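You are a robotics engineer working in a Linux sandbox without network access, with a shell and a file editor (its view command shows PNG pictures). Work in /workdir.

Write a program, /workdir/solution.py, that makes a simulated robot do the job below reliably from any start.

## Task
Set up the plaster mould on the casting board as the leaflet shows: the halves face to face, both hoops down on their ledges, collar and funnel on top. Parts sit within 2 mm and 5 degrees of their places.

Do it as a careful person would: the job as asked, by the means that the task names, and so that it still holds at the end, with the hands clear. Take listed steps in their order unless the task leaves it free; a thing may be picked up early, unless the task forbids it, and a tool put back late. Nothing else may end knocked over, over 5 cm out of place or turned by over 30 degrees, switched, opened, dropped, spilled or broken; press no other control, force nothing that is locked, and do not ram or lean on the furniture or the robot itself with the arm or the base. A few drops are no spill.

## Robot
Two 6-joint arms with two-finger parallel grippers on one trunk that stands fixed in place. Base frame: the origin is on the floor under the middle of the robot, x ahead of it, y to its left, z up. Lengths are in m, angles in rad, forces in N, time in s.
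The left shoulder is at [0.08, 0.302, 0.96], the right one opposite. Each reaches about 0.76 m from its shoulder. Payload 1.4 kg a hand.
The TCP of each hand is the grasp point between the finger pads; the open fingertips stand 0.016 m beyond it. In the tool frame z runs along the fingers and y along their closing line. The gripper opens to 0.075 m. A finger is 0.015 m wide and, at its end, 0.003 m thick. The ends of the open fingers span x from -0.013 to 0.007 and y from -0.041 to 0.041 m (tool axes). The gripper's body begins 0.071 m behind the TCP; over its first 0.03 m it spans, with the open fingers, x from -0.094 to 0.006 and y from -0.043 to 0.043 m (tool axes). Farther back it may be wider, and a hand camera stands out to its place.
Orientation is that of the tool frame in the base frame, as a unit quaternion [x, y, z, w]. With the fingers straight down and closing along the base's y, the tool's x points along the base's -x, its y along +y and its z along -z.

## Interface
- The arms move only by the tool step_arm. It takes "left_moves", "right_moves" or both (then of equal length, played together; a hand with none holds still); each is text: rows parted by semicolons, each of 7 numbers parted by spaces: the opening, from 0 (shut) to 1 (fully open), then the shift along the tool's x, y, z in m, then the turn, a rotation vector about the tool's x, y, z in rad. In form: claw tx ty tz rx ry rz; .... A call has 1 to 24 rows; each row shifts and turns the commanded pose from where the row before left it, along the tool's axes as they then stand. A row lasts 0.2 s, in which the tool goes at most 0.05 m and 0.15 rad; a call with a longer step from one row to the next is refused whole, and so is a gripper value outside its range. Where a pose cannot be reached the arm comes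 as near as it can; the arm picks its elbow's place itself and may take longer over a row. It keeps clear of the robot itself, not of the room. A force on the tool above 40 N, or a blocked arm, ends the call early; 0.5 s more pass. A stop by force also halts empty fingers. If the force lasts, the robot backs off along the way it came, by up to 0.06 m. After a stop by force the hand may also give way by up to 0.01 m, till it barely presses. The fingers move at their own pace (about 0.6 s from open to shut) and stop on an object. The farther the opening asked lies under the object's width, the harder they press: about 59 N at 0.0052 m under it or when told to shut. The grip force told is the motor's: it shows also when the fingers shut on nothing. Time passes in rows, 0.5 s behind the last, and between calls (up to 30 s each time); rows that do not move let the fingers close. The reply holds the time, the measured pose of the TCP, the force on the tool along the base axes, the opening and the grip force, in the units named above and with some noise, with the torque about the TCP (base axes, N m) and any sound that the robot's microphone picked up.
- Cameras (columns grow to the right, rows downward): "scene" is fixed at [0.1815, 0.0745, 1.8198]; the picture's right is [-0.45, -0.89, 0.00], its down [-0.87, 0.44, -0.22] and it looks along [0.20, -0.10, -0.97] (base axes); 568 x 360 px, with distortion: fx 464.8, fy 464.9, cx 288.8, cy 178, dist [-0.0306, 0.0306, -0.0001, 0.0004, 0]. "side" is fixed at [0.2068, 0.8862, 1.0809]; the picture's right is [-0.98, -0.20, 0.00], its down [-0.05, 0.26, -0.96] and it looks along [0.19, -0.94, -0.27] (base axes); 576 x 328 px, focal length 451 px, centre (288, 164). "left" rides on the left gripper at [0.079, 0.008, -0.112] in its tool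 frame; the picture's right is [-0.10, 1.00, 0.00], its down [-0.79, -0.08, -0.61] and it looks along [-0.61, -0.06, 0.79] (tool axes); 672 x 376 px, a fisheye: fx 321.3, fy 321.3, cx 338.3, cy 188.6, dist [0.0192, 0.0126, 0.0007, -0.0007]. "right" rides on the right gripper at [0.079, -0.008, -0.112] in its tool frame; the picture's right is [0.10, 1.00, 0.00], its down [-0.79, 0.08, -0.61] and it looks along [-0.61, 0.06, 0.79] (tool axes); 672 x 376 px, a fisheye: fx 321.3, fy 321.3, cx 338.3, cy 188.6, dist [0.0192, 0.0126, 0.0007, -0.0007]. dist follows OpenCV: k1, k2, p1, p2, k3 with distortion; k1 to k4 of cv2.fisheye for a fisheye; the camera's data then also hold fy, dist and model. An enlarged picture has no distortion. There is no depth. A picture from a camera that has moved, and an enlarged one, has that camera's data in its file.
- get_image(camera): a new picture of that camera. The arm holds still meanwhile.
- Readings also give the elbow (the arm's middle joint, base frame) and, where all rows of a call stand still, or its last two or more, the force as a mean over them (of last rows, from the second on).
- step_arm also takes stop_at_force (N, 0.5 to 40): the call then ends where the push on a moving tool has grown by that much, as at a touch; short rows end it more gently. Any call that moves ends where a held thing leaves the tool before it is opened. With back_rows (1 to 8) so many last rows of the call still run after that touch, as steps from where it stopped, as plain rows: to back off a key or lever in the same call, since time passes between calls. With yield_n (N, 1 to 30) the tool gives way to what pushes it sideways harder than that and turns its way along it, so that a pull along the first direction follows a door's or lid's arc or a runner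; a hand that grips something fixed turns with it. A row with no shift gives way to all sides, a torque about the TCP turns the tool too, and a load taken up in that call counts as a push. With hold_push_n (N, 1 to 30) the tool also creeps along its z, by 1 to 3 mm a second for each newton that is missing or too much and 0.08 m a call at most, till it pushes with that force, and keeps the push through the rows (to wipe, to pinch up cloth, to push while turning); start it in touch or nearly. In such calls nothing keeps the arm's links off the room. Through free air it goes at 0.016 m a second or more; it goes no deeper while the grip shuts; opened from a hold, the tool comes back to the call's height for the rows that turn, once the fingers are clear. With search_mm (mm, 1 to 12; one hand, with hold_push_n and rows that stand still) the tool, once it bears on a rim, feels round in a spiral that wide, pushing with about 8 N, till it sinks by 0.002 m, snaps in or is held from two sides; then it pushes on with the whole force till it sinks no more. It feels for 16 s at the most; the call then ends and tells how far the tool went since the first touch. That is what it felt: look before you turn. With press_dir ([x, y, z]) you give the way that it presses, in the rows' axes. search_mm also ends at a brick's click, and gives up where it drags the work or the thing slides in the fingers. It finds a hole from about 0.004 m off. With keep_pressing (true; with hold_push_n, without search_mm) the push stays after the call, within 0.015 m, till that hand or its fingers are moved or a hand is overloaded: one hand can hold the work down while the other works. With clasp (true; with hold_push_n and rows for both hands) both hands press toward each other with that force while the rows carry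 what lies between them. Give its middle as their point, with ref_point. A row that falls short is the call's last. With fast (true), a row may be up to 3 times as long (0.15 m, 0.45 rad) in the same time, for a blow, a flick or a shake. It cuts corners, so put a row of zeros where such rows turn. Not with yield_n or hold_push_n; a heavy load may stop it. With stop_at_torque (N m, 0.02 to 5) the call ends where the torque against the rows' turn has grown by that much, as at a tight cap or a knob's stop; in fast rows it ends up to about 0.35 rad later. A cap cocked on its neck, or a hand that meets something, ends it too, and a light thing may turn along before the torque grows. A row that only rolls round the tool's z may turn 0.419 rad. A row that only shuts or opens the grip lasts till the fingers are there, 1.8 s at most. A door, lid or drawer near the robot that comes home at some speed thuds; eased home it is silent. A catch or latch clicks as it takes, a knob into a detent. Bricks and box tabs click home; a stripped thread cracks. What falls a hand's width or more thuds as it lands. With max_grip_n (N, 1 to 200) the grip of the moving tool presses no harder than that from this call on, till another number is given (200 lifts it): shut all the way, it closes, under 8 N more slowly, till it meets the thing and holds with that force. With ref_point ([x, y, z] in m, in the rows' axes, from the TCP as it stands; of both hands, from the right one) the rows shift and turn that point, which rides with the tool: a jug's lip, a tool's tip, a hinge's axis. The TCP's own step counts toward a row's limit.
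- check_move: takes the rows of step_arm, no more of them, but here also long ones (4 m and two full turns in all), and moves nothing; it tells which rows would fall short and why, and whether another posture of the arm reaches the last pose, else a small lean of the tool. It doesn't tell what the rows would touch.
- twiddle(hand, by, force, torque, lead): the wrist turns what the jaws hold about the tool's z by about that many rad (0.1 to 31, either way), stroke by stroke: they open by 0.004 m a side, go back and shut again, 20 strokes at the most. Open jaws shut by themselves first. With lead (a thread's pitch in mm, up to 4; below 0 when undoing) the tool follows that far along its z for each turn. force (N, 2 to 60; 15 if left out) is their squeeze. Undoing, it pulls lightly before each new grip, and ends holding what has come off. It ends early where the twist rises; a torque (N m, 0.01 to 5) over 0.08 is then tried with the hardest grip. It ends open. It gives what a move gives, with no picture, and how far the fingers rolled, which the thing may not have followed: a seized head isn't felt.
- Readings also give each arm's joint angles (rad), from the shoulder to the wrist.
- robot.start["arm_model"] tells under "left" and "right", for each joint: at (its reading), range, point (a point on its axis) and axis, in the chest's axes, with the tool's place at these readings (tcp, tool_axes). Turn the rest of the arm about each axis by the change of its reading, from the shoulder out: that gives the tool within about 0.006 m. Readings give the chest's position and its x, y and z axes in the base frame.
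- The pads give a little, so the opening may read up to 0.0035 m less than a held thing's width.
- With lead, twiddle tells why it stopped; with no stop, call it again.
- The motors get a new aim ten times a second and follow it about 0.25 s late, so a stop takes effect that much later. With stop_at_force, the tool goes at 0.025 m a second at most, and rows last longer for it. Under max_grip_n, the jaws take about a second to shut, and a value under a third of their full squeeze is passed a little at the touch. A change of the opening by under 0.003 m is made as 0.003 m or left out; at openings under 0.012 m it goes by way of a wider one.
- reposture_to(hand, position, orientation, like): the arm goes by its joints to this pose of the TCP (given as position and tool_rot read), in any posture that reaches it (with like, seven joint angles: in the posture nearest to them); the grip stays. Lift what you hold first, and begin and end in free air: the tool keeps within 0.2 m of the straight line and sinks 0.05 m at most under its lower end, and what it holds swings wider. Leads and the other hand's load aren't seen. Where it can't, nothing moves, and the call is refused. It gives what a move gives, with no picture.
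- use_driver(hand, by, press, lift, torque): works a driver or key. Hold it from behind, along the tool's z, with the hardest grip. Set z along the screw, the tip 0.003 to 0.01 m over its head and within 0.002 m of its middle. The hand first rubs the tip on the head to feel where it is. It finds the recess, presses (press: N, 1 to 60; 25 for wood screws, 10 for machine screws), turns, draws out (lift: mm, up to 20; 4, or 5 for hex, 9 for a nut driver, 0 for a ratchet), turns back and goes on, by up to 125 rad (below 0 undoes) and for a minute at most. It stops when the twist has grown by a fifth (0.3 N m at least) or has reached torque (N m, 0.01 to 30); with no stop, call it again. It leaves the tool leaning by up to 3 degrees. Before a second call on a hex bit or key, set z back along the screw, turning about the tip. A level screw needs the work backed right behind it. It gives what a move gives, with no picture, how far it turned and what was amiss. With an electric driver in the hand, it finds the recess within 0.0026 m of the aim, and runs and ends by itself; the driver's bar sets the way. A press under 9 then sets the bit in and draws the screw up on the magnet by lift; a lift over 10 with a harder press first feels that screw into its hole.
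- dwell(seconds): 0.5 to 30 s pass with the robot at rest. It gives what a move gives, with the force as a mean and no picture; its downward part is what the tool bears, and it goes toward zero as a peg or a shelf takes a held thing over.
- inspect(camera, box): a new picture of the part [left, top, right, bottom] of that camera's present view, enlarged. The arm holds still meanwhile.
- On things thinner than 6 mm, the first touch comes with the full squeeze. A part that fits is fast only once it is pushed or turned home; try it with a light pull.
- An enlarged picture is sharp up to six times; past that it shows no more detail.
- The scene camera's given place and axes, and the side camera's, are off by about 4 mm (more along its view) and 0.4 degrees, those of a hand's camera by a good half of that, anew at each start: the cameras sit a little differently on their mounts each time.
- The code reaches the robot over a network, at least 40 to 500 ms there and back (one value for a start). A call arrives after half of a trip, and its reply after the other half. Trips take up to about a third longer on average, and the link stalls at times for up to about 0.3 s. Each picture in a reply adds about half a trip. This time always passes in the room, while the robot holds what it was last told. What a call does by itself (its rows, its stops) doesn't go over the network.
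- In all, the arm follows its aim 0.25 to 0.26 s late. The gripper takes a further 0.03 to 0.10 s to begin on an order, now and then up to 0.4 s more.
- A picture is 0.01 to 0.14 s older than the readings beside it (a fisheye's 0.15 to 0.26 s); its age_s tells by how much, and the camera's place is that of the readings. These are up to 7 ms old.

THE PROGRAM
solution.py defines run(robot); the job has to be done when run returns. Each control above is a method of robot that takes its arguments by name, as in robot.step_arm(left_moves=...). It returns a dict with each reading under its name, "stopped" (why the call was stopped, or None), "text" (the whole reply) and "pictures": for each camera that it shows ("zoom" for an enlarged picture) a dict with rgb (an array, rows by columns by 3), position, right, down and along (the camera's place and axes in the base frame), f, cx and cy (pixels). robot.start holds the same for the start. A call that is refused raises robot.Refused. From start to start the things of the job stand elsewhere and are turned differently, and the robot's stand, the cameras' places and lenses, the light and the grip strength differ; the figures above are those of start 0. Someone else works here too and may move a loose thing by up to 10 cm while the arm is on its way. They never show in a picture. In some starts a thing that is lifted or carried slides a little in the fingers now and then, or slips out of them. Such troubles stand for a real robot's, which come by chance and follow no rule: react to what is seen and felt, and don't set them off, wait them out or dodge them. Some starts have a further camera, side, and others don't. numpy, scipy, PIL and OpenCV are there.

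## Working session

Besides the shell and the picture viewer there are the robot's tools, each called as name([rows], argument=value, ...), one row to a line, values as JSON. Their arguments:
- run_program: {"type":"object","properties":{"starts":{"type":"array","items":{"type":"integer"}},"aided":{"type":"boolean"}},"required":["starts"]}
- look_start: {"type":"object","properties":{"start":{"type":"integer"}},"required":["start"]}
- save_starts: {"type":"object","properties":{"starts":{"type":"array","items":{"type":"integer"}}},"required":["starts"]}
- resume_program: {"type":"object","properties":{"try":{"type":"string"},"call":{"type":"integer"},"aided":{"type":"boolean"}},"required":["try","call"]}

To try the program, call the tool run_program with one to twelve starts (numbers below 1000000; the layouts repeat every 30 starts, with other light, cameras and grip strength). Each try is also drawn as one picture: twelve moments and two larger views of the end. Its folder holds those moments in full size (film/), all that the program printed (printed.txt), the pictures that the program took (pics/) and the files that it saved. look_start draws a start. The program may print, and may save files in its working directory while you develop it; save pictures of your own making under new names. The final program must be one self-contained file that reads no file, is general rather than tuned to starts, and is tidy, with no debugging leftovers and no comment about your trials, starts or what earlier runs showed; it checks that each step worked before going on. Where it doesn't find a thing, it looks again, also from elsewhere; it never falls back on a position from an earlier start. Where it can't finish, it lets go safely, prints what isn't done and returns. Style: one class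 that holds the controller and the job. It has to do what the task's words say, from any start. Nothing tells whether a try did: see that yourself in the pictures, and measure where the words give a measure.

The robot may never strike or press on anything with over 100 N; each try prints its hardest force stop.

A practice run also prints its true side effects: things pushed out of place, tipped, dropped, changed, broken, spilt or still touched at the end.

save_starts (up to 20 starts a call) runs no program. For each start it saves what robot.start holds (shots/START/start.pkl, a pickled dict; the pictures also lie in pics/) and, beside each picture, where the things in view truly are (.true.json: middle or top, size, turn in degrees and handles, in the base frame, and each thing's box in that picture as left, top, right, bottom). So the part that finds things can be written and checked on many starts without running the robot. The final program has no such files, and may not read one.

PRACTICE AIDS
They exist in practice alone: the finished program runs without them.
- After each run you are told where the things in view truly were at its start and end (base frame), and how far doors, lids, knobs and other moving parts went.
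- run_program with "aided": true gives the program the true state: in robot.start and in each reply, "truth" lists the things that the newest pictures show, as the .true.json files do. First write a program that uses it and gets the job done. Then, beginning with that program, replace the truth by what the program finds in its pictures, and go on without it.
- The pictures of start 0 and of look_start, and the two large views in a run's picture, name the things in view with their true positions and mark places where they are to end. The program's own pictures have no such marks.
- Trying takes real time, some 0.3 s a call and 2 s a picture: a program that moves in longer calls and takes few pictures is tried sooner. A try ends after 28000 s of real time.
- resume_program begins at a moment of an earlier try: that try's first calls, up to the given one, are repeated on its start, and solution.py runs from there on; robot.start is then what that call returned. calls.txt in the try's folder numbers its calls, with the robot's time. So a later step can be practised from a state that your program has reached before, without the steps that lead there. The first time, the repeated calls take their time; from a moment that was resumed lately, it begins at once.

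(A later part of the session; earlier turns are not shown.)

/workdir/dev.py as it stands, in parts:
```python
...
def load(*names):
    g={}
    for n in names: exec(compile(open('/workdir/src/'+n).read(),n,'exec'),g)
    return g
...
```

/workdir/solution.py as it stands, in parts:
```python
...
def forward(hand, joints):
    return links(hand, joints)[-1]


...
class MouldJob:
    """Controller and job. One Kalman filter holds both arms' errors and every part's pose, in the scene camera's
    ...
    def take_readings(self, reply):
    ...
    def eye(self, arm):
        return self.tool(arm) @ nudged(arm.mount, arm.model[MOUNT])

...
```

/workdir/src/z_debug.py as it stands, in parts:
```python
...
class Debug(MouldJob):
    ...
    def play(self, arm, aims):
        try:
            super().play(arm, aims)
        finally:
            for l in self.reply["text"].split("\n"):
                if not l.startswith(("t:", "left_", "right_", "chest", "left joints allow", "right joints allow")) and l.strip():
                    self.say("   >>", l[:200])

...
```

```bash
cd /workdir && cat > /tmp/lag.py <<'E'
import sys,glob,json,pickle
sys.path.insert(0,'/workdir')
from solution import *
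np.set_printoptions(suppress=True,linewidth=220,precision=1,formatter={'float':lambda x:f'{x:6.1f}'})
L=pickle.load(open(sys.argv[1]+'/lags.pkl','rb'))
last={}
for l in L:
    pa=last.get(l['hand'],l['before'])
    print(f"{l['t']:6.1f} {l['hand'][0]} {len(l['path']):2d} {'H' if l['held'] else ' '}{'f' if l['free'] else 'c'} dAim",np.clip((l['aim']-pa)*1e3,-999,999),'dRead',np.clip((l['read']-l['before'])*1e3,-999,999),'aim-read',(l['aim']-l['read'])*1e3,'miss',(l['path'][-1]-l['now'])*1e3)
    last[l['hand']]=l['aim']
E
python3 /tmp/lag.py runs/011_start14
```

```text
   4.8 l 20  f dAim [-999.0 -310.1  -75.1  115.3   13.0 -559.2] dRead [-999.0 -298.4  -73.0  114.4   23.0 -552.4] aim-read [  -6.2  -11.8   -2.0    0.9  -10.1   -6.8] miss [  -2.2    1.3    8.0   -7.3  -16.4    1.2]
   9.4 r 19  f dAim [-999.0 -172.5  -45.5  -64.9   15.6 -469.4] dRead [-999.0 -164.3  -39.2  -53.5   23.0 -462.7] aim-read [  -6.0   -8.2   -6.3  -11.4   -7.4   -6.6] miss [  -2.0    4.9    3.8   -3.6  -14.4    1.4]
  20.9 l 20  f dAim [ 999.0  375.1  608.5 -909.4  -87.9 -330.2] dRead [ 999.0  352.2  602.4 -900.7  -91.1 -331.5] aim-read [   2.7   10.4    6.1   -9.1   -6.9   -5.7] miss [  -0.6   -2.9   -6.4    1.0    5.2    1.4]
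  22.4 l  2  f dAim [   2.1   38.4  -45.0   60.8   40.1  -17.9] dRead [   1.4   35.5  -26.9   44.4   21.9  -20.6] aim-read [   3.5   13.4  -12.1    7.4   11.3   -3.0] miss [   0.6    2.0   -5.8    3.9   14.4    3.1]
  24.2 l  5  f dAim [  -4.6   76.2   62.2 -135.5   10.1   16.4] dRead [  -0.1   77.5   44.3 -119.8   16.0    8.9] aim-read [  -1.0   12.0    5.8   -8.4    5.4    4.6] miss [   0.5   -0.7   -0.5   -0.3   -1.6   -4.5]
  25.5 l  1  f dAim [  -0.1  -27.4  -23.2   18.4   -4.9  -15.7] dRead [   0.5   -1.8   -8.4    7.2    0.1   -6.6] aim-read [  -1.6  -13.6   -8.9    2.8    0.4   -4.5] miss [  -0.0   -0.3    1.6   -3.3   -0.1    0.9]
  27.1 l  4  f dAim [   0.5   74.6   37.3  -84.8    0.1   13.1] dRead [   0.6   49.0   22.9  -74.9   -0.1    4.6] aim-read [  -1.7   12.0    5.5   -7.1    0.5    4.0] miss [  -0.5    0.1   -0.9    2.2   -0.1   -2.4]
  28.1 l  1  f dAim [   0.6    6.7    1.5   -7.3   -0.1  -13.2] dRead [   0.4    9.9   -2.1   -5.9    0.1   -4.6] aim-read [  -1.6    8.8    9.1   -8.6    0.4   -4.6] miss [  -1.0   -3.2    2.7   -0.9   -0.2    0.9]
  32.9 l  6 Hf dAim [  -0.4 -103.7  -54.2  131.3    0.1    4.8] dRead [   1.0  -77.6  -31.2  110.8    0.0    0.0] aim-read [  -2.2  -18.5  -11.9    9.2    0.5    0.0] miss [  -0.3   -4.2   -3.2    4.9   -0.0   -0.1]
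  37.7 l 19 Hf dAim [ 298.2  552.3 -999.0  587.9  259.8  999.0] dRead [ 292.2  522.6 -999.0  585.8  255.0  999.0] aim-read [   3.8   11.2  -22.1   11.3    5.2    9.6] miss [   0.1    3.2  -10.5    3.9   -0.5    4.4]
  39.0 l  1 Hf dAim [   3.0  -33.8   30.5  -29.4  -12.4    3.1] dRead [   1.9   -0.9    2.1  -13.3   -5.0    6.9] aim-read [   4.9  -21.7    6.3   -4.8   -2.2    5.8] miss [   1.2   -4.2    2.2    0.9    2.8   -2.4]
  41.0 l  5 Hf dAim [   0.5   48.7   48.1  -68.9   11.9  -13.2] dRead [   1.2   26.3   40.5  -57.8    5.0   -1.8] aim-read [   4.2    0.7   13.8  -15.9    4.6   -5.6] miss [  -0.4   -8.0    8.3  -10.8   -1.0   -1.3]
  42.0 l  1 Hf dAim [  -4.6  -33.0    5.8   -7.5  -10.3   -1.4] dRead [  -1.4   -3.5   14.7  -17.3   -2.0   -2.4] aim-read [   1.0  -28.8    5.0   -6.1   -3.7   -4.5] miss [  -0.5   -6.2   -6.4    6.5    0.3    0.7]
  43.0 l  1 Hf dAim [  -1.4   -4.4  -29.7   22.8    4.4    5.3] dRead [  -2.1   -3.7  -16.3   19.0   -0.0   -0.1] aim-read [   1.6  -29.5   -8.4   -2.3    0.7    0.8] miss [  -0.6   -2.5    9.0  -11.5    0.3    0.7]
  44.0 l  1 Hf dAim [  -2.1   -1.8   27.9  -21.6   -0.0    7.4] dRead [  -0.6    0.2    1.6   -4.9   -0.0    3.4] aim-read [   0.2  -31.5   17.9  -19.0    0.8    4.8] miss [  -0.7   -2.6    7.9   -7.6    0.3   -1.5]
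  45.0 l  1 Hf dAim [  -0.6   -1.9    5.8   -5.2   -0.0  -12.6] dRead [  -0.3   -2.8    5.4   -4.1    0.1   -2.2] aim-read [  -0.2  -30.6   18.4  -20.1    0.6   -5.6] miss [  -0.7    0.1    3.0   -3.4    0.2   -0.1]
  46.6 l  3 Hc dAim [  -0.3   37.3   12.7  -18.6   -5.4   12.6] dRead [   0.3    1.9   26.2  -28.5   -3.1    0.3] aim-read [  -0.7    4.8    4.9  -10.2   -1.7    6.7] miss [   0.6    4.7  -12.6    8.8    2.0    0.8]
  47.8 l  2 Hc dAim [   0.3    6.2  -18.5  -13.8    9.8    0.0] dRead [   0.2   10.7   -8.5   -3.2    3.0    0.2] aim-read [  -0.6    0.3   -5.2  -20.8    5.2    6.5] miss [   0.5    0.7    2.6   -1.8    0.1    0.7]
  52.1 l  5  f dAim [   1.0  -69.2  -62.5  118.9   -4.4   -5.9] dRead [  -2.0  -35.1  -81.2  102.2   -2.0   -2.0] aim-read [   1.6  -32.2   10.4   -5.8    2.7    1.8] miss [   0.2   -1.6   18.2   -3.8    1.3    1.1]
  64.2 l 29  f dAim [-999.0 -951.1  460.7  382.8 -186.7 -999.0] dRead [-999.0 -976.7  465.2  368.4 -174.3 -999.0] aim-read [  -5.6   -6.7    5.9    8.6   -9.7   -5.4] miss [  -0.8   25.8  -16.5   14.1   -5.5    0.1]
  69.5 r 22  f dAim [ 999.0  973.4 -612.6 -359.8  322.2  900.1] dRead [ 999.0  956.6 -611.4 -370.9  311.1  888.2] aim-read [   2.9   11.5   -1.0    0.3    5.5    5.6] miss [  -0.5   -3.0    6.3   10.4    8.6   -2.8]
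  71.0 r  2  f dAim [  18.5   16.0   -6.0   38.5   19.4  -51.3] dRead [  15.9   14.1   -0.8   35.3   16.7  -41.1] aim-read [   5.5   13.4   -6.3    3.5    8.2   -4.6] miss [   2.4    1.0   -3.4   -6.8    5.3    3.3]
  72.7 r  5  f dAim [   1.2    7.2  134.8 -141.4    3.7   15.8] dRead [   3.3    8.5  112.3 -126.1    4.8    0.3] aim-read [   3.3   12.1   16.1  -11.9    7.1   10.9] miss [  -1.0   -1.0    4.1   -7.1    0.5    3.1]
  74.0 r  1  f dAim [   7.3  -55.8   69.2  -51.6   18.8    6.5] dRead [   6.6  -13.0   81.1  -49.2   19.9   10.6] aim-read [   4.1  -30.7    4.3  -14.3    6.0    6.9] miss [   0.2  -20.2  -10.5   -4.4   -0.9   -3.0]
  75.2 r  2  f dAim [  -4.7  -14.2  -23.2   -3.2  -15.4  -16.5] dRead [  -1.6  -21.6  -11.6  -10.7   -3.9   -4.6] aim-read [   1.0  -23.3   -7.2   -6.8   -5.5   -5.0] miss [   0.1    1.4   -0.1    5.9    1.8    0.4]
  76.8 r  4  f dAim [  -1.6   48.8   62.3  -58.3   15.4    6.4] dRead [  -0.8   15.4   41.9  -50.8    4.3    1.2] aim-read [   0.2   10.1   13.2  -14.3    5.6    0.1] miss [   0.1    3.4    5.7   -5.7   -1.3   -0.4]
  77.8 r  1  f dAim [  -0.8    4.9    9.4  -11.8  -14.4    1.2] dRead [  -0.2    3.5   18.0  -18.6   -4.1    0.8] aim-read [  -0.4   11.5    4.7   -7.5   -4.8    0.6] miss [   0.0    2.4   -6.9    5.0    1.6   -0.9]
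  82.7 r  6 Hf dAim [  -1.0  -55.6  -97.2  119.9    5.7    2.0] dRead [  -1.2  -19.4  -64.8  102.8   -0.3   -2.3] aim-read [   0.6  -29.5  -23.6    7.9    0.9    3.7] miss [  -0.1   -7.6  -16.0    4.2    0.3    1.4]
  91.1 r 33 Hf dAim [ 959.3  118.0 -112.6  -75.7 -103.3 -349.7] dRead [ 959.0   82.8 -134.6  -55.5 -115.3 -352.0] aim-read [   0.9    5.7   -1.6  -12.3   13.0    5.9] miss [  -3.6   -3.0   -3.6   -4.4    6.8   -2.1]
  92.7 r  3 Hf dAim [ -16.2   28.0    6.7  -59.0    4.8  -20.8] dRead [ -10.6   25.8    4.7  -50.2    5.5   -9.6] aim-read [  -4.6    7.9    0.5  -21.1   12.3   -5.2] miss [   1.4    1.4    1.0  -10.3    1.3    0.5]
  93.7 r  1 Hf dAim [  14.7    4.0   11.1  -20.3    0.9    5.9] dRead [   6.6   -1.6    6.0   -4.5    1.9    1.6] aim-read [   3.4   13.5    5.5  -36.8   11.4   -1.0] miss [   1.2    5.3    5.3  -19.0   -0.5   -0.5]
  94.7 r  1 Hf dAim [   0.8    4.2    3.8  -13.1   -7.1    1.6] dRead [  -0.1    0.5   -0.7    0.2   -2.0   -0.1] aim-read [   4.4   17.2   10.0  -50.2    6.3    0.8] miss [   1.1    5.0    5.7  -19.1    0.7   -0.4]
  95.7 r  1 Hf dAim [   0.9    3.8    4.3  -11.6   -2.0   -0.1] dRead [   0.9    0.5   -0.5   -0.7    2.3    0.8] aim-read [   4.4   20.6   14.8  -61.0    1.9   -0.2] miss [   0.4    4.8    6.1  -18.5   -0.8   -0.9]
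  99.3 r  7  f dAim [  -5.1   -3.1 -217.7  204.8    0.1    0.1] dRead [  -2.5   -3.9 -201.4  184.2   -0.2   -2.5] aim-read [   2.5   12.5  -12.0    6.1    4.4    3.2] miss [  -0.4   -6.2    2.2   25.9    0.1    1.6]
 104.3 r 17  f dAim [-745.1 -543.7  875.3 -280.1 -322.0 -793.3] dRead [-739.3 -515.2  858.2 -266.9 -311.7 -782.3] aim-read [  -3.3  -15.9    5.1   -7.0   -5.9   -7.8] miss [  -0.2   10.6   -7.7   31.4    0.0   -3.2]
 105.8 r  2  f dAim [   3.8   -4.4   10.7   34.1   19.9   -5.5] dRead [   0.7   -5.2   12.2   24.1    7.6   -6.2] aim-read [  -0.2  -15.1    3.6    2.9    6.5   -7.1] miss [  -0.9    3.5   -4.1    0.1   -4.2    0.0]
 107.5 r  5  f dAim [   0.7   79.2   70.5 -134.3  -18.2    6.5] dRead [   1.5   51.2   67.3 -122.5   -2.5    2.4] aim-read [  -1.0   13.0    6.9   -8.9   -9.2   -3.0] miss [  -1.0   -5.1    1.9    7.3   -2.7   -1.0]
 108.8 r  1  f dAim [  -5.0  -38.6    3.0   21.9   -2.9   -6.2] dRead [  -2.7   -0.4    1.4    8.1  -11.2   -5.7] aim-read [  -3.4  -25.3    8.6    4.9   -0.9   -3.5] miss [   0.2   -6.4    2.2   -0.4    7.4    3.6]
 110.4 r  4  f dAim [   4.0   60.6   35.9  -80.9   18.8   15.4] dRead [   2.2   26.7   33.2  -62.0   13.1    4.2] aim-read [  -1.6    8.7   11.3  -14.0    4.8    7.7] miss [  -0.3   -3.5    3.3   -3.0   -4.3    0.7]
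 111.3 r  1  f dAim [   2.2  -15.8    6.5  -10.2  -14.8    0.6] dRead [   1.2   -1.8   18.0  -23.2   -4.2    0.3] aim-read [  -0.7   -5.4   -0.3   -1.0   -5.8    8.0] miss [  -0.6    1.6  -10.7   12.0   -1.3    0.5]
 112.3 r  1  f dAim [   1.2   17.6  -28.4   22.0   -0.9   -6.2] dRead [  -0.2    1.3  -12.7   13.4   -2.1   -0.2] aim-read [   0.8   10.8  -16.1    7.6   -4.6    2.0] miss [  -0.5    0.9    1.0   -0.4    0.8    0.7]
 117.2 r  6 Hf dAim [  -1.5  -82.7  -65.1  109.7    2.4    0.5] dRead [   0.9  -42.6  -60.2  115.7    3.3   -0.1] aim-read [  -0.3  -29.5  -16.9   -0.1   -2.7    1.9] miss [  -0.7   -5.7   -0.7   -7.9   -2.0   -0.1]
 121.1 r 14 Hf dAim [ 343.3  478.9 -982.4  528.1  144.8  443.4] dRead [ 337.2  441.2 -971.3  522.2  130.1  434.2] aim-read [   5.7    8.2  -28.0    5.8   12.0   11.1] miss [   0.7    0.1  -11.0    3.5    6.6    3.6]
 122.4 r  1 Hf dAim [  -4.6    2.0  -11.0    3.4    4.4    3.8] dRead [  -0.5   -0.2    1.4   -1.3    9.8    6.5] aim-read [   1.7   10.4  -40.4   10.4    6.5    8.3] miss [   0.8    2.0  -15.4    5.2   -3.6   -1.8]
 123.3 r  1 Hf dAim [   4.8    1.5  -11.0    4.0  -15.5  -15.0] dRead [   2.8    7.8  -23.1   12.3   -7.1   -3.2] aim-read [   3.7    4.1  -28.4    2.2   -1.9   -3.5] miss [  -1.7   -5.7    7.3   -6.7    2.2    0.3]
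 125.6 r  6 Hf dAim [ -12.2  -71.3  212.2 -163.2   12.6    6.2] dRead [  -4.6  -35.1  183.6 -143.6    7.1    1.4] aim-read [  -4.0  -32.2    0.2  -17.5    3.5    1.3] miss [   0.5   -3.1    3.0  -11.2   -4.0   -0.5]
 126.5 r  1 Hf dAim [   4.1   -2.2    2.2   -7.7  -13.1    1.4] dRead [   0.3   -4.3    8.0  -10.8   -9.6   -1.7] aim-read [  -0.1  -30.1   -5.7  -14.4   -0.0    4.4] miss [   0.5    1.2   -5.0   -0.5    4.0    0.6]
 127.5 r  1 Hf dAim [   0.3   38.0  -31.3    7.8   11.7   -1.7] dRead [   0.6    4.8  -12.4   -3.4    6.2    0.6] aim-read [  -0.5    3.0  -24.6   -3.2    5.5    2.1] miss [   0.3   -2.1    6.4    2.8   -0.7    0.2]
 128.5 r  1 Hf dAim [   0.6  -37.8   29.9    8.1   -3.3    0.6] dRead [   1.3   -0.3    7.3    4.1    0.4    1.2] aim-read [  -1.1  -34.5   -2.0    0.7    1.7    1.5] miss [  -0.1   -2.0    0.1   -0.2   -1.1   -0.5]
 129.5 r  1 Hf dAim [   1.3   -2.4  -12.2   -7.3   -5.7    1.2] dRead [   0.6   -6.1   -2.0    2.0   -2.4   -1.3] aim-read [  -0.5  -30.7  -12.2   -8.7   -1.5    4.0] miss [  -0.3    2.8    1.5   -2.3    0.1    0.3]
 130.7 r  1 Hf dAim [  -7.6   37.8   13.0   -9.9    3.6   -1.3] dRead [  -3.9   -1.0    8.8   -5.7    0.0    0.1] aim-read [  -4.2    8.1   -7.9  -12.8    2.0    2.6] miss [  -0.1    3.1   -6.0    1.3    0.4   -0.3]
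 131.7 r  1 Hf dAim [   4.1    3.2  -27.1   16.5    0.0    0.1] dRead [   0.1   15.1  -29.2   14.0   -2.0    0.1] aim-read [  -0.1   -3.8   -5.9  -10.4    4.0    2.6] miss [  -0.1  -10.5   22.3  -11.7    2.0   -0.4]
 132.7 r  1 Hf dAim [   0.1  -41.6   29.8  -18.9    5.2    0.1] dRead [   1.5   -3.2    6.5   -8.1    4.5    1.5] aim-read [  -1.6  -42.1   17.3  -21.1    4.7    1.2] miss [  -0.5   -8.8   16.7   -4.6   -0.9   -1.3]
 133.7 r  1 Hf dAim [   1.5   -6.2   11.8   -3.0   -8.9   -6.9] dRead [   0.3  -24.8   46.6  -21.9   -4.6   -2.6] aim-read [  -0.3  -23.5  -17.5   -2.2    0.3   -3.1] miss [  -0.5   16.2  -29.9   17.4    2.1    0.5]
 134.7 r  1 Hf dAim [   0.3   42.6  -29.8   18.8    8.9    6.0] dRead [   1.4    9.1  -21.9   14.8    1.8   -0.6] aim-read [  -1.4   10.0  -25.3    1.8    7.5    3.5] miss [  -0.9    8.6   -8.9    3.6    1.3    1.0]
 135.8 r  1 Hf dAim [  -6.1    6.7   -5.3    2.8    1.1    7.8] dRead [  -2.9   10.6   -5.7    2.1    3.4    4.0] aim-read [  -4.6    6.1  -25.0    2.4    5.2    7.3] miss [   0.0   -1.4   -2.4    1.6   -1.7   -1.8]
 136.9 r  1 Hf dAim [   4.3  -35.3   -1.6    1.3   -8.7  -14.0] dRead [  -0.4   -3.0  -20.8   16.8   -3.1   -5.4] aim-read [   0.1  -26.3   -5.8  -13.1   -0.3   -1.2] miss [   0.1   -0.1   18.4  -15.2   -0.1    2.5]
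 137.9 r  1 Hf dAim [  -0.4   16.3   20.4  -16.0    3.0   13.5] dRead [   1.3    1.3   21.8  -18.0    0.4    4.2] aim-read [  -1.6  -11.3   -7.2  -11.1    2.3    8.0] miss [  -0.2   -0.7   -2.5    1.8   -0.2   -0.6]
 139.3 r  2 Hc dAim [  -5.2  -16.5   20.5  -18.5    0.4   -5.0] dRead [  -2.3    1.6   12.6  -13.3   -2.1   -1.3] aim-read [  -4.5  -29.4    0.6  -16.4    4.8    4.3] miss [  -0.1   -2.1    6.5   -4.4    2.1    1.2]
 140.7 r  3 Hc dAim [   4.2   -1.2   19.8  -19.3    3.8    5.2] dRead [   1.6   -6.5   19.4  -18.9    1.9    0.6] aim-read [  -1.9  -24.0    1.0  -16.7    6.7    8.9] miss [  -0.2    2.3    6.9   -4.8    1.2    0.8]
 144.3 r  6  f dAim [   0.8   73.8 -259.1  209.4   -4.3   -6.6] dRead [  -0.7   32.0 -230.8  180.7   -2.3   -1.7] aim-read [   0.4   15.7  -19.8   10.5    5.0    4.7] miss [  -0.2    9.3   -5.8   16.1    1.5    0.3]
 147.7 r 10  f dAim [ 404.1    4.4  143.9 -188.0  165.9  353.8] dRead [ 402.3   17.9  123.4 -173.4  157.1  347.3] aim-read [   2.2    2.2    0.8   -4.1   13.8   11.2] miss [  -1.7  -10.9    8.3    3.0    8.7    2.8]
 149.6 r  4  f dAim [ -13.9  -47.3  140.4 -131.6    3.9    2.0] dRead [  -6.8  -17.5  113.4 -112.8    4.1    5.2] aim-read [  -4.9  -27.5   27.8  -22.9   13.6    8.1] miss [   0.1   -0.6   29.6  -18.1    2.5   -2.3]
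 151.0 r  2  f dAim [  -1.6   -1.8   22.9  -11.4    0.5  -14.7] dRead [  -3.5   -7.8   35.4  -22.5    7.2   -4.5] aim-read [  -3.0  -21.6   15.4  -11.8    6.9   -2.1] miss [   2.0    5.8   -3.7    5.4   -5.9   -0.2]
 152.1 r  1  f dAim [  13.7   36.2  -27.5   21.4  -13.3    5.4] dRead [   5.6    9.5  -21.3   15.9   -6.8    0.6] aim-read [   5.1    5.1    9.1   -6.3    0.3    2.7] miss [   1.5   -1.7   16.6   -9.5   -0.6   -0.6]
 153.9 r  5  f dAim [   1.3    9.5   85.4  -86.1    4.2    0.6] dRead [   1.9    0.7   87.5  -85.2    1.0    1.9] aim-read [   4.5   13.8    7.0   -7.3    3.5    1.4] miss [   0.4    8.5  -14.6    8.7   -0.7   -1.4]
 154.9 r  1  f dAim [  -3.8    7.9  -16.3    2.0   -4.2   -5.8] dRead [  -0.9    0.1    4.2   -4.5   -1.4   -2.9] aim-read [   1.7   21.6  -13.4   -0.7    0.7   -1.5] miss [   0.5   10.3  -12.4    4.9    0.2    0.5]
 155.8 r  1  f dAim [  -0.9    7.2   -9.2    6.0    3.9    5.1] dRead [  -0.4   13.0  -14.0    7.4    0.6    1.5] aim-read [   1.2   15.8   -8.6   -2.1    4.0    2.1] miss [   0.6   -2.7    0.7   -1.4   -0.1   -0.4]
 156.8 r  1  f dAim [  -0.4  -39.5    8.2  -10.5    0.6    1.5] dRead [  -0.0   -3.2   -2.5   -7.8    0.2   -1.9] aim-read [   0.8  -20.5    2.0   -4.8    4.4    5.5] miss [   0.6   -1.4    3.1    5.3   -0.2    0.9]
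 162.0 r  6 Hf dAim [  -8.8  -18.6 -106.6  114.2    3.2    0.5] dRead [  -6.4   -6.2  -79.7  106.6   -2.6   -1.3] aim-read [  -2.2  -28.5  -29.4    8.4    7.2    4.9] miss [   0.8   -8.1  -20.5    8.2    1.3    0.0]
 166.5 r 17 Hf dAim [-364.8 -381.0  543.1 -180.0 -136.1 -331.7] dRead [-363.0 -415.9  535.0 -171.1 -127.0 -319.0] aim-read [  -4.0    6.3  -21.3   -0.4   -1.9   -7.8] miss [  -1.5   -6.0    2.3   -6.8   -1.7   -6.5]
 167.9 r  2 Hf dAim [  -6.2   38.0  -63.6   19.6   -4.1   -8.6] dRead [  -6.2   45.9  -79.1   33.3   -4.7   -8.3] aim-read [  -4.0   -1.6   -5.8  -14.1   -1.3   -8.1] miss [  -0.4  -10.1   16.0  -15.7   -0.2   -2.2]
 170.2 r  6 Hf dAim [  -0.7   32.7   83.4 -107.6   -2.4   -3.8] dRead [  -1.8   27.6   77.9 -100.5   -4.9   -6.8] aim-read [  -2.9    3.5   -0.4  -21.2    1.1   -5.1] miss [   0.7    2.2   -7.3   -8.1    2.6    2.3]
 171.1 r  1 Hf dAim [   3.5    1.5  -20.6   -5.5   11.4   15.7] dRead [   2.1    5.1   -5.9  -10.2    7.0    7.1] aim-read [  -1.4   -0.1  -15.1  -16.6    5.5    3.5] miss [   0.6   -3.0   -2.4    2.1   -2.9   -3.5]
 172.1 r  1 Hf dAim [   2.1  -36.4   -1.6   11.2  -10.4  -15.1] dRead [   1.0   -1.2   -6.9    9.0   -4.4   -5.9] aim-read [  -0.4  -35.3   -9.8  -14.4   -0.5   -5.7] miss [   0.5   -2.5    4.4   -6.0   -0.0    1.2]
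 173.1 r  1 Hf dAim [   1.0   -2.6   17.9  -11.4    3.4   13.0] dRead [  -0.5   -5.9    5.4   -7.5   -0.2    2.5] aim-read [   1.1  -32.0    2.8  -18.2    3.2    4.7] miss [   0.5    2.2   -0.0    0.6    0.2   -0.4]
 174.1 r  1 Hf dAim [  -0.5   36.4   -6.7    3.0   -0.2   -5.4] dRead [   1.2   -0.2   11.2   -9.1    1.7   -0.7] aim-read [  -0.6    4.7  -15.2   -6.0    1.3    0.0] miss [   0.4    2.4  -11.2    9.7   -0.6    0.1]
 175.3 r  1 Hf dAim [  -6.8    5.6  -10.1    6.7    1.7   -7.7] dRead [  -3.8    2.9   -5.4    4.7   -1.1   -1.0] aim-read [  -3.5    7.4  -19.9   -4.0    4.0   -6.6] miss [  -0.3    4.0   -9.0    7.9    0.5   -0.1]
 176.3 r  1 Hf dAim [   4.0    2.8   -6.2    5.7   -1.1    5.7] dRead [   0.8    1.1    1.5   -2.7   -0.5   -1.1] aim-read [  -0.3    9.1  -27.5    4.4    3.5    0.2] miss [  -0.4    3.0  -10.0    9.8    0.8    0.7]
 177.3 r  1 Hf dAim [   0.8    2.0   -7.2    7.6    5.2   -1.1] dRead [   0.8    9.5  -21.5   20.0    2.3    0.7] aim-read [  -0.3    1.6  -13.2   -8.1    6.3   -1.6] miss [  -0.5   -6.7   11.0   -9.3   -0.4    0.2]
 178.3 r  1 Hf dAim [   0.8  -41.3   25.8  -17.6   -3.4    0.7] dRead [  -0.3   -3.7    5.6   -7.9   -2.1   -0.3] aim-read [   0.8  -36.0    6.9  -17.8    5.1   -0.6] miss [  -0.4   -4.8    6.3   -2.3    0.7    0.4]
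 179.2 r  1 Hf dAim [  -0.3   -3.3    4.6   -1.5   -2.1   -0.3] dRead [   0.1   -5.8    2.2   -0.4    0.1    0.1] aim-read [   0.3  -33.5    9.4  -18.9    2.9   -1.0] miss [  -0.5    1.1    4.1   -2.0    0.6    0.3]
 180.8 r  3 Hc dAim [   0.1   47.7    5.3  -13.9    0.1    7.5] dRead [   2.1    8.3   14.5  -18.7    2.0    5.0] aim-read [  -1.6    5.9    0.2  -14.1    0.9    1.4] miss [  -0.7    3.5   -8.1    4.1   -0.7   -3.2]
 182.0 r  2 Hc dAim [  -5.8    7.5  -15.5  -14.2   -3.4  -12.4] dRead [  -3.2    6.5   -0.1   -8.5   -0.5   -6.1] aim-read [  -4.2    6.9  -15.2  -19.8   -2.0   -4.9] miss [  -0.5    4.5   -1.3   -1.6   -0.5    1.5]
 185.7 r  6  f dAim [  -0.2  -71.2 -112.1  152.6    7.2   -1.9] dRead [  -2.2  -40.9 -124.1  136.1   -1.6   -1.3] aim-read [  -2.9  -23.9   -2.2    0.1    4.5   -6.2] miss [   0.5   10.1   10.8    6.4    0.5    0.2]
 189.9 r 15  f dAim [ 259.0  -78.0  519.0 -259.6 -188.8 -491.9] dRead [ 252.6 -114.6  525.5 -261.1 -178.2 -487.3] aim-read [   3.4   12.7   -8.8    1.6   -6.1  -10.8] miss [  -1.0    7.2   -3.5    3.3   -5.6   -4.6]
 191.9 r  5  f dAim [   2.9   66.3   59.4 -124.7   -5.0    7.8] dRead [   2.1   65.3   42.8 -111.2   -3.7    1.0] aim-read [   4.2   13.6    7.8  -11.9   -7.4   -4.0] miss [   0.9    3.3   -2.5    3.4   -2.8   -0.2]
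 193.7 r  4  f dAim [   1.6   44.5   16.4  -58.3   -2.4   10.2] dRead [   1.8   44.4   14.3  -56.5   -1.7    0.9] aim-read [   4.1   13.8    9.9  -13.6   -8.1    5.3] miss [  -0.1    1.2    1.3   -0.8   -1.4    1.5]
 194.7 r  1  f dAim [  -3.7    6.7    3.2   -8.4   -0.9    1.4] dRead [  -1.2    7.1    6.0   -9.2    0.3    0.8] aim-read [   1.6   13.3    7.0  -12.8   -9.3    6.0] miss [   0.1   -0.1   -2.5    0.5   -1.5    1.1]
 195.7 r  1  f dAim [  -1.2  -18.4  -19.3    7.2   -1.1    0.8] dRead [  -1.0    0.6   -5.8    3.1   -3.7    0.9] aim-read [   1.5   -5.7   -6.5   -8.7   -6.7    5.9] miss [   0.1   -0.7    2.4   -1.6    2.1    0.3]
 200.5 r  6 Hf dAim [  -8.7  -89.7  -33.7  111.0    4.2  -17.4] dRead [  -6.1  -81.5  -25.2   95.6   -2.7   -2.2] aim-read [  -1.3  -12.6  -16.4   10.8    0.8   -7.6] miss [   1.3   11.2   -9.0    9.1    2.8    0.6]
 205.2 r 18 Hf dAim [-263.7  330.4 -974.7  649.5  164.4  492.3] dRead [-261.4  336.3 -999.0  677.1  160.2  480.6] aim-read [  -3.7  -18.5   23.3  -16.8    4.9    4.1] miss [  -2.4   -1.5   18.4   -6.4    2.7   -2.6]
 206.6 r  1 Hf dAim [  -2.1   -0.1   11.5   -1.6    2.5  -17.8] dRead [  -1.2   -7.1   24.9  -11.8    1.9  -11.2] aim-read [  -4.5  -11.6   10.0   -6.7    5.5   -2.5] miss [  -1.4    6.2   -8.1    8.0    1.1    6.0]
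 209.5 r  9 Hf dAim [  -0.3   32.3  163.7 -157.5    0.5   15.6] dRead [   0.6   12.5  153.4 -143.9    2.9    8.6] aim-read [  -5.5    8.2   20.3  -20.3    3.2    4.5] miss [  -0.8   -9.5    7.8  -11.4   -1.3   -1.0]
 210.5 r  1 Hf dAim [  -1.0  -35.7    5.4   -8.1  -13.3  -11.6] dRead [  -1.0   -5.1   16.7  -22.6   -3.0   -2.0] aim-read [  -5.5  -22.4    9.1   -5.8   -7.2   -5.1] miss [  -0.4   -6.1   -8.9   11.0    0.0    0.2]
 211.5 r  1 Hf dAim [   4.4   -4.3  -30.0   26.3    5.5    5.1] dRead [   1.1   -3.9  -21.4   25.5    0.3    1.0] aim-read [  -2.2  -22.8    0.5   -4.9   -2.0   -1.0] miss [  -0.5   -2.2   11.6  -13.5   -0.2   -0.4]
 212.5 r  1 Hf dAim [   1.1   -1.6   27.3  -22.6    0.3    1.0] dRead [  -0.5   -5.7   23.8  -24.3   -0.5   -1.5] aim-read [  -0.5  -18.7    4.0   -3.2   -1.2    1.5] miss [  -0.4    3.5  -11.3    9.8    0.2    0.5]
 213.5 r  1 Hf dAim [  -0.5   33.4  -22.5   16.1   -0.5   -1.5] dRead [   1.3    3.5  -11.7   14.2    0.4    1.2] aim-read [  -2.4   11.2   -6.9   -1.3   -2.1   -1.2] miss [  -0.5    1.6   -0.6   -3.5   -0.0   -0.2]
 214.8 r  1 Hf dAim [   1.3    1.4   16.0  -12.5    0.4   -5.4] dRead [   0.4    1.3    1.4   -6.6    0.1   -2.6] aim-read [  -1.5   11.2    7.7   -7.2   -1.8   -4.0] miss [  -0.5    0.6   -0.0   -0.0   -0.4    1.0]
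 216.4 r  3 Hc dAim [   0.4    1.8   22.5  -24.3    0.1   11.5] dRead [   0.1    0.5   29.6  -29.1    0.0    3.1] aim-read [  -1.2   12.6    0.5   -2.5   -1.7    4.4] miss [  -0.2    1.5   -7.0    4.7   -0.4   -0.4]
 217.8 r  3 Hc dAim [   0.1    3.1   19.1  -22.2    0.0   -3.9] dRead [  -0.2   -0.7   24.7  -26.0   -0.1   -0.2] aim-read [  -0.9   16.5   -5.2    1.3   -1.6    0.7] miss [  -0.1    5.0  -12.7    8.5   -0.3   -0.1]
 219.2 r  3 Hc dAim [  -0.2    3.8   17.9  -21.7   -0.1   -0.2] dRead [  -0.2    2.7   11.5  -15.3   -0.1   -0.2] aim-read [  -0.8   17.6    1.2   -5.1   -1.6    0.7] miss [   0.1    6.5   -6.3    2.0   -0.2    0.2]
 220.8 r  4 Hc dAim [  -0.2    4.5   16.8  -21.2   -0.1   -0.2] dRead [  -0.1    7.7   13.7  -19.4   -0.0   -0.1] aim-read [  -1.0   14.4    4.2   -7.0   -1.7    0.6] miss [   0.2    3.3   -3.3    0.1   -0.2    0.4]
 222.2 r  3 Hc dAim [  -0.1    5.1   15.7  -20.8   -0.0   -0.1] dRead [  -0.4    0.9   19.7  -23.6   -0.1   -0.4] aim-read [  -0.7   18.6    0.2   -4.2   -1.6    0.9] miss [   0.4    7.5   -7.3    2.9   -0.1    0.8]
 223.8 r  4 Hc dAim [  -0.4    5.6   14.7  -20.3   -0.1    5.5] dRead [   0.7    5.1   14.2  -18.2    0.2    0.6] aim-read [  -1.8   19.1    0.7   -6.3   -1.9    5.8] miss [   0.5    8.0   -6.8    0.8   -0.1    0.6]
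 228.2 r 10  f dAim [  -6.9  -23.2 -277.1  299.8    0.2  -11.0] dRead [  -5.5  -22.5 -268.8  285.1   -4.8   -5.4] aim-read [  -3.1   11.5   -8.9    7.6    3.1   -1.8] miss [   2.0    0.0   -2.5    8.0    4.0    2.8]
```

```bash
cd /workdir && mkdir -p exp && cat > exp/joints.py <<'E'


import pickle
def run(robot):
    job = MouldJob(robot); arm = job.arms[1]; log = []
    def go(tag, aims):
        job.play(arm, aims)
        log.append((tag, job.reply['t'], arm.aim.copy(), arm.read.copy(), np.delete(job.reply['right_joint angles'], 2)))
    def dwell(tag, s=1.0):
        job.take_readings(robot.dwell(seconds=s))
        log.append((tag, job.reply['t'], arm.aim.copy(), arm.read.copy(), np.delete(job.reply['right_joint angles'], 2)))
    E = np.eye(6) * 1e-3
    for home in (np.array([-0.6, 0.9, 0.8, 1.1, 1.6, 0.1]),):
        go('home', list(np.linspace(arm.aim, home, 20)[1:])); dwell('dw'); dwell('dw')
        for j in (1, 2, 3):
            for sign, n in ((1, 10), (-1, 20), (1, 10)):
                for _ in range(n):
                    go(f'j{j+1}', [arm.aim + sign * (4 if j < 3 else 3) * E[j]] * 2)
            dwell('dw')
        for j, a in ((1, 40), (2, 30), (3, 20)):
            for rows in (1, 1, 1, 1, 5, 5, 5, 5):
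                a = -a
                go(f'step{j+1}/{rows}', list(np.linspace(arm.aim, arm.aim + a * E[j], rows + 1)[1:]) + [arm.aim + a * E[j]]); dwell('dw', 0.5)
        A = np.array([7, 26, 20, 13, 11, 12]) * 1e-3
        rng = np.random.default_rng(0)
        for k in range(14):
            goal = home + rng.normal(size=6) * 5e-3
            go('dither', [goal + A * (-1) ** i * (1 - i / 14) for i in range(10)] + [goal])
    pickle.dump(log, open('log.pkl', 'wb'))
E
cat > build.py <<'E'
import sys,glob
parts=sorted(f for f in glob.glob('/workdir/src/*.py') if not f.split('/')[-1].startswith('z_'))
parts.sort(key=lambda f:f.split('/')[-1].replace('c_','c1_'))
s=''.join(open(f).read() for f in parts)
if 'final' not in sys.argv: s+=open('/workdir/src/z_debug.py').read()
for a in sys.argv[1:]:
    if a.endswith('.py'): s+=open(a).read()
compile(s,'solution.py','exec')
open('/workdir/solution.py','w').write(s)
print(len(s.splitlines()),'lines')
E
python3 build.py final exp/joints.py; python3 - <<'E'
import sys; sys.path.insert(0,'/workdir')
from solution import *
print(forward('right',[-0.6, 0.9, 0.8, 1.1, 1.6, 0.1]).round(3))
E
```

```text
1442 lines
[[-0.717  0.647  0.26   0.486]
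 [ 0.611  0.762 -0.213 -0.592]
 [-0.336  0.006 -0.942  0.911]
 [ 0.     0.     0.     1.   ]]
```

run_program(starts=[0])

```text
start 0: the program ran to its end; ended at 264 s after 188 calls; force stops 0; side effects: none; picture: runs/012_start0/film.png
truly, at the start (base frame, m): casting board middle [0.44, 0.13, 0.763], turned -90.0 degrees; plaster mould foot middle [0.302, 0.095, 0.763], turned -19.0 degrees; plaster mould half middle [0.555, 0.213, 0.793], turned 57.0 degrees; plaster mould half middle [0.556, -0.019, 0.793], turned -53.0 degrees; blue mould hoop middle [0.308, 0.292, 0.757], turned -67.0 degrees; red mould hoop middle [0.565, 0.352, 0.757], turned -82.0 degrees; plaster mould collar middle [0.427, -0.03, 0.76], turned 154.0 degrees; yellow funnel middle [0.299, -0.016, 0.781], turned -105.0 degrees; funnel holder middle [0.299, -0.016, 0.76], turned -105.0 degrees
truly, at the end (base frame, m): casting board middle [0.44, 0.13, 0.763], turned -90.0 degrees; plaster mould foot middle [0.302, 0.095, 0.763], turned -19.0 degrees; plaster mould half middle [0.555, 0.213, 0.793], turned 57.0 degrees; plaster mould half middle [0.556, -0.019, 0.793], turned -53.0 degrees; blue mould hoop middle [0.308, 0.292, 0.757], turned -67.0 degrees; red mould hoop middle [0.565, 0.352, 0.757], turned -82.0 degrees; plaster mould collar middle [0.427, -0.03, 0.76], turned 154.0 degrees; yellow funnel middle [0.299, -0.016, 0.781], turned -105.0 degrees; funnel holder middle [0.299, -0.016, 0.76], turned -105.0 degrees
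```

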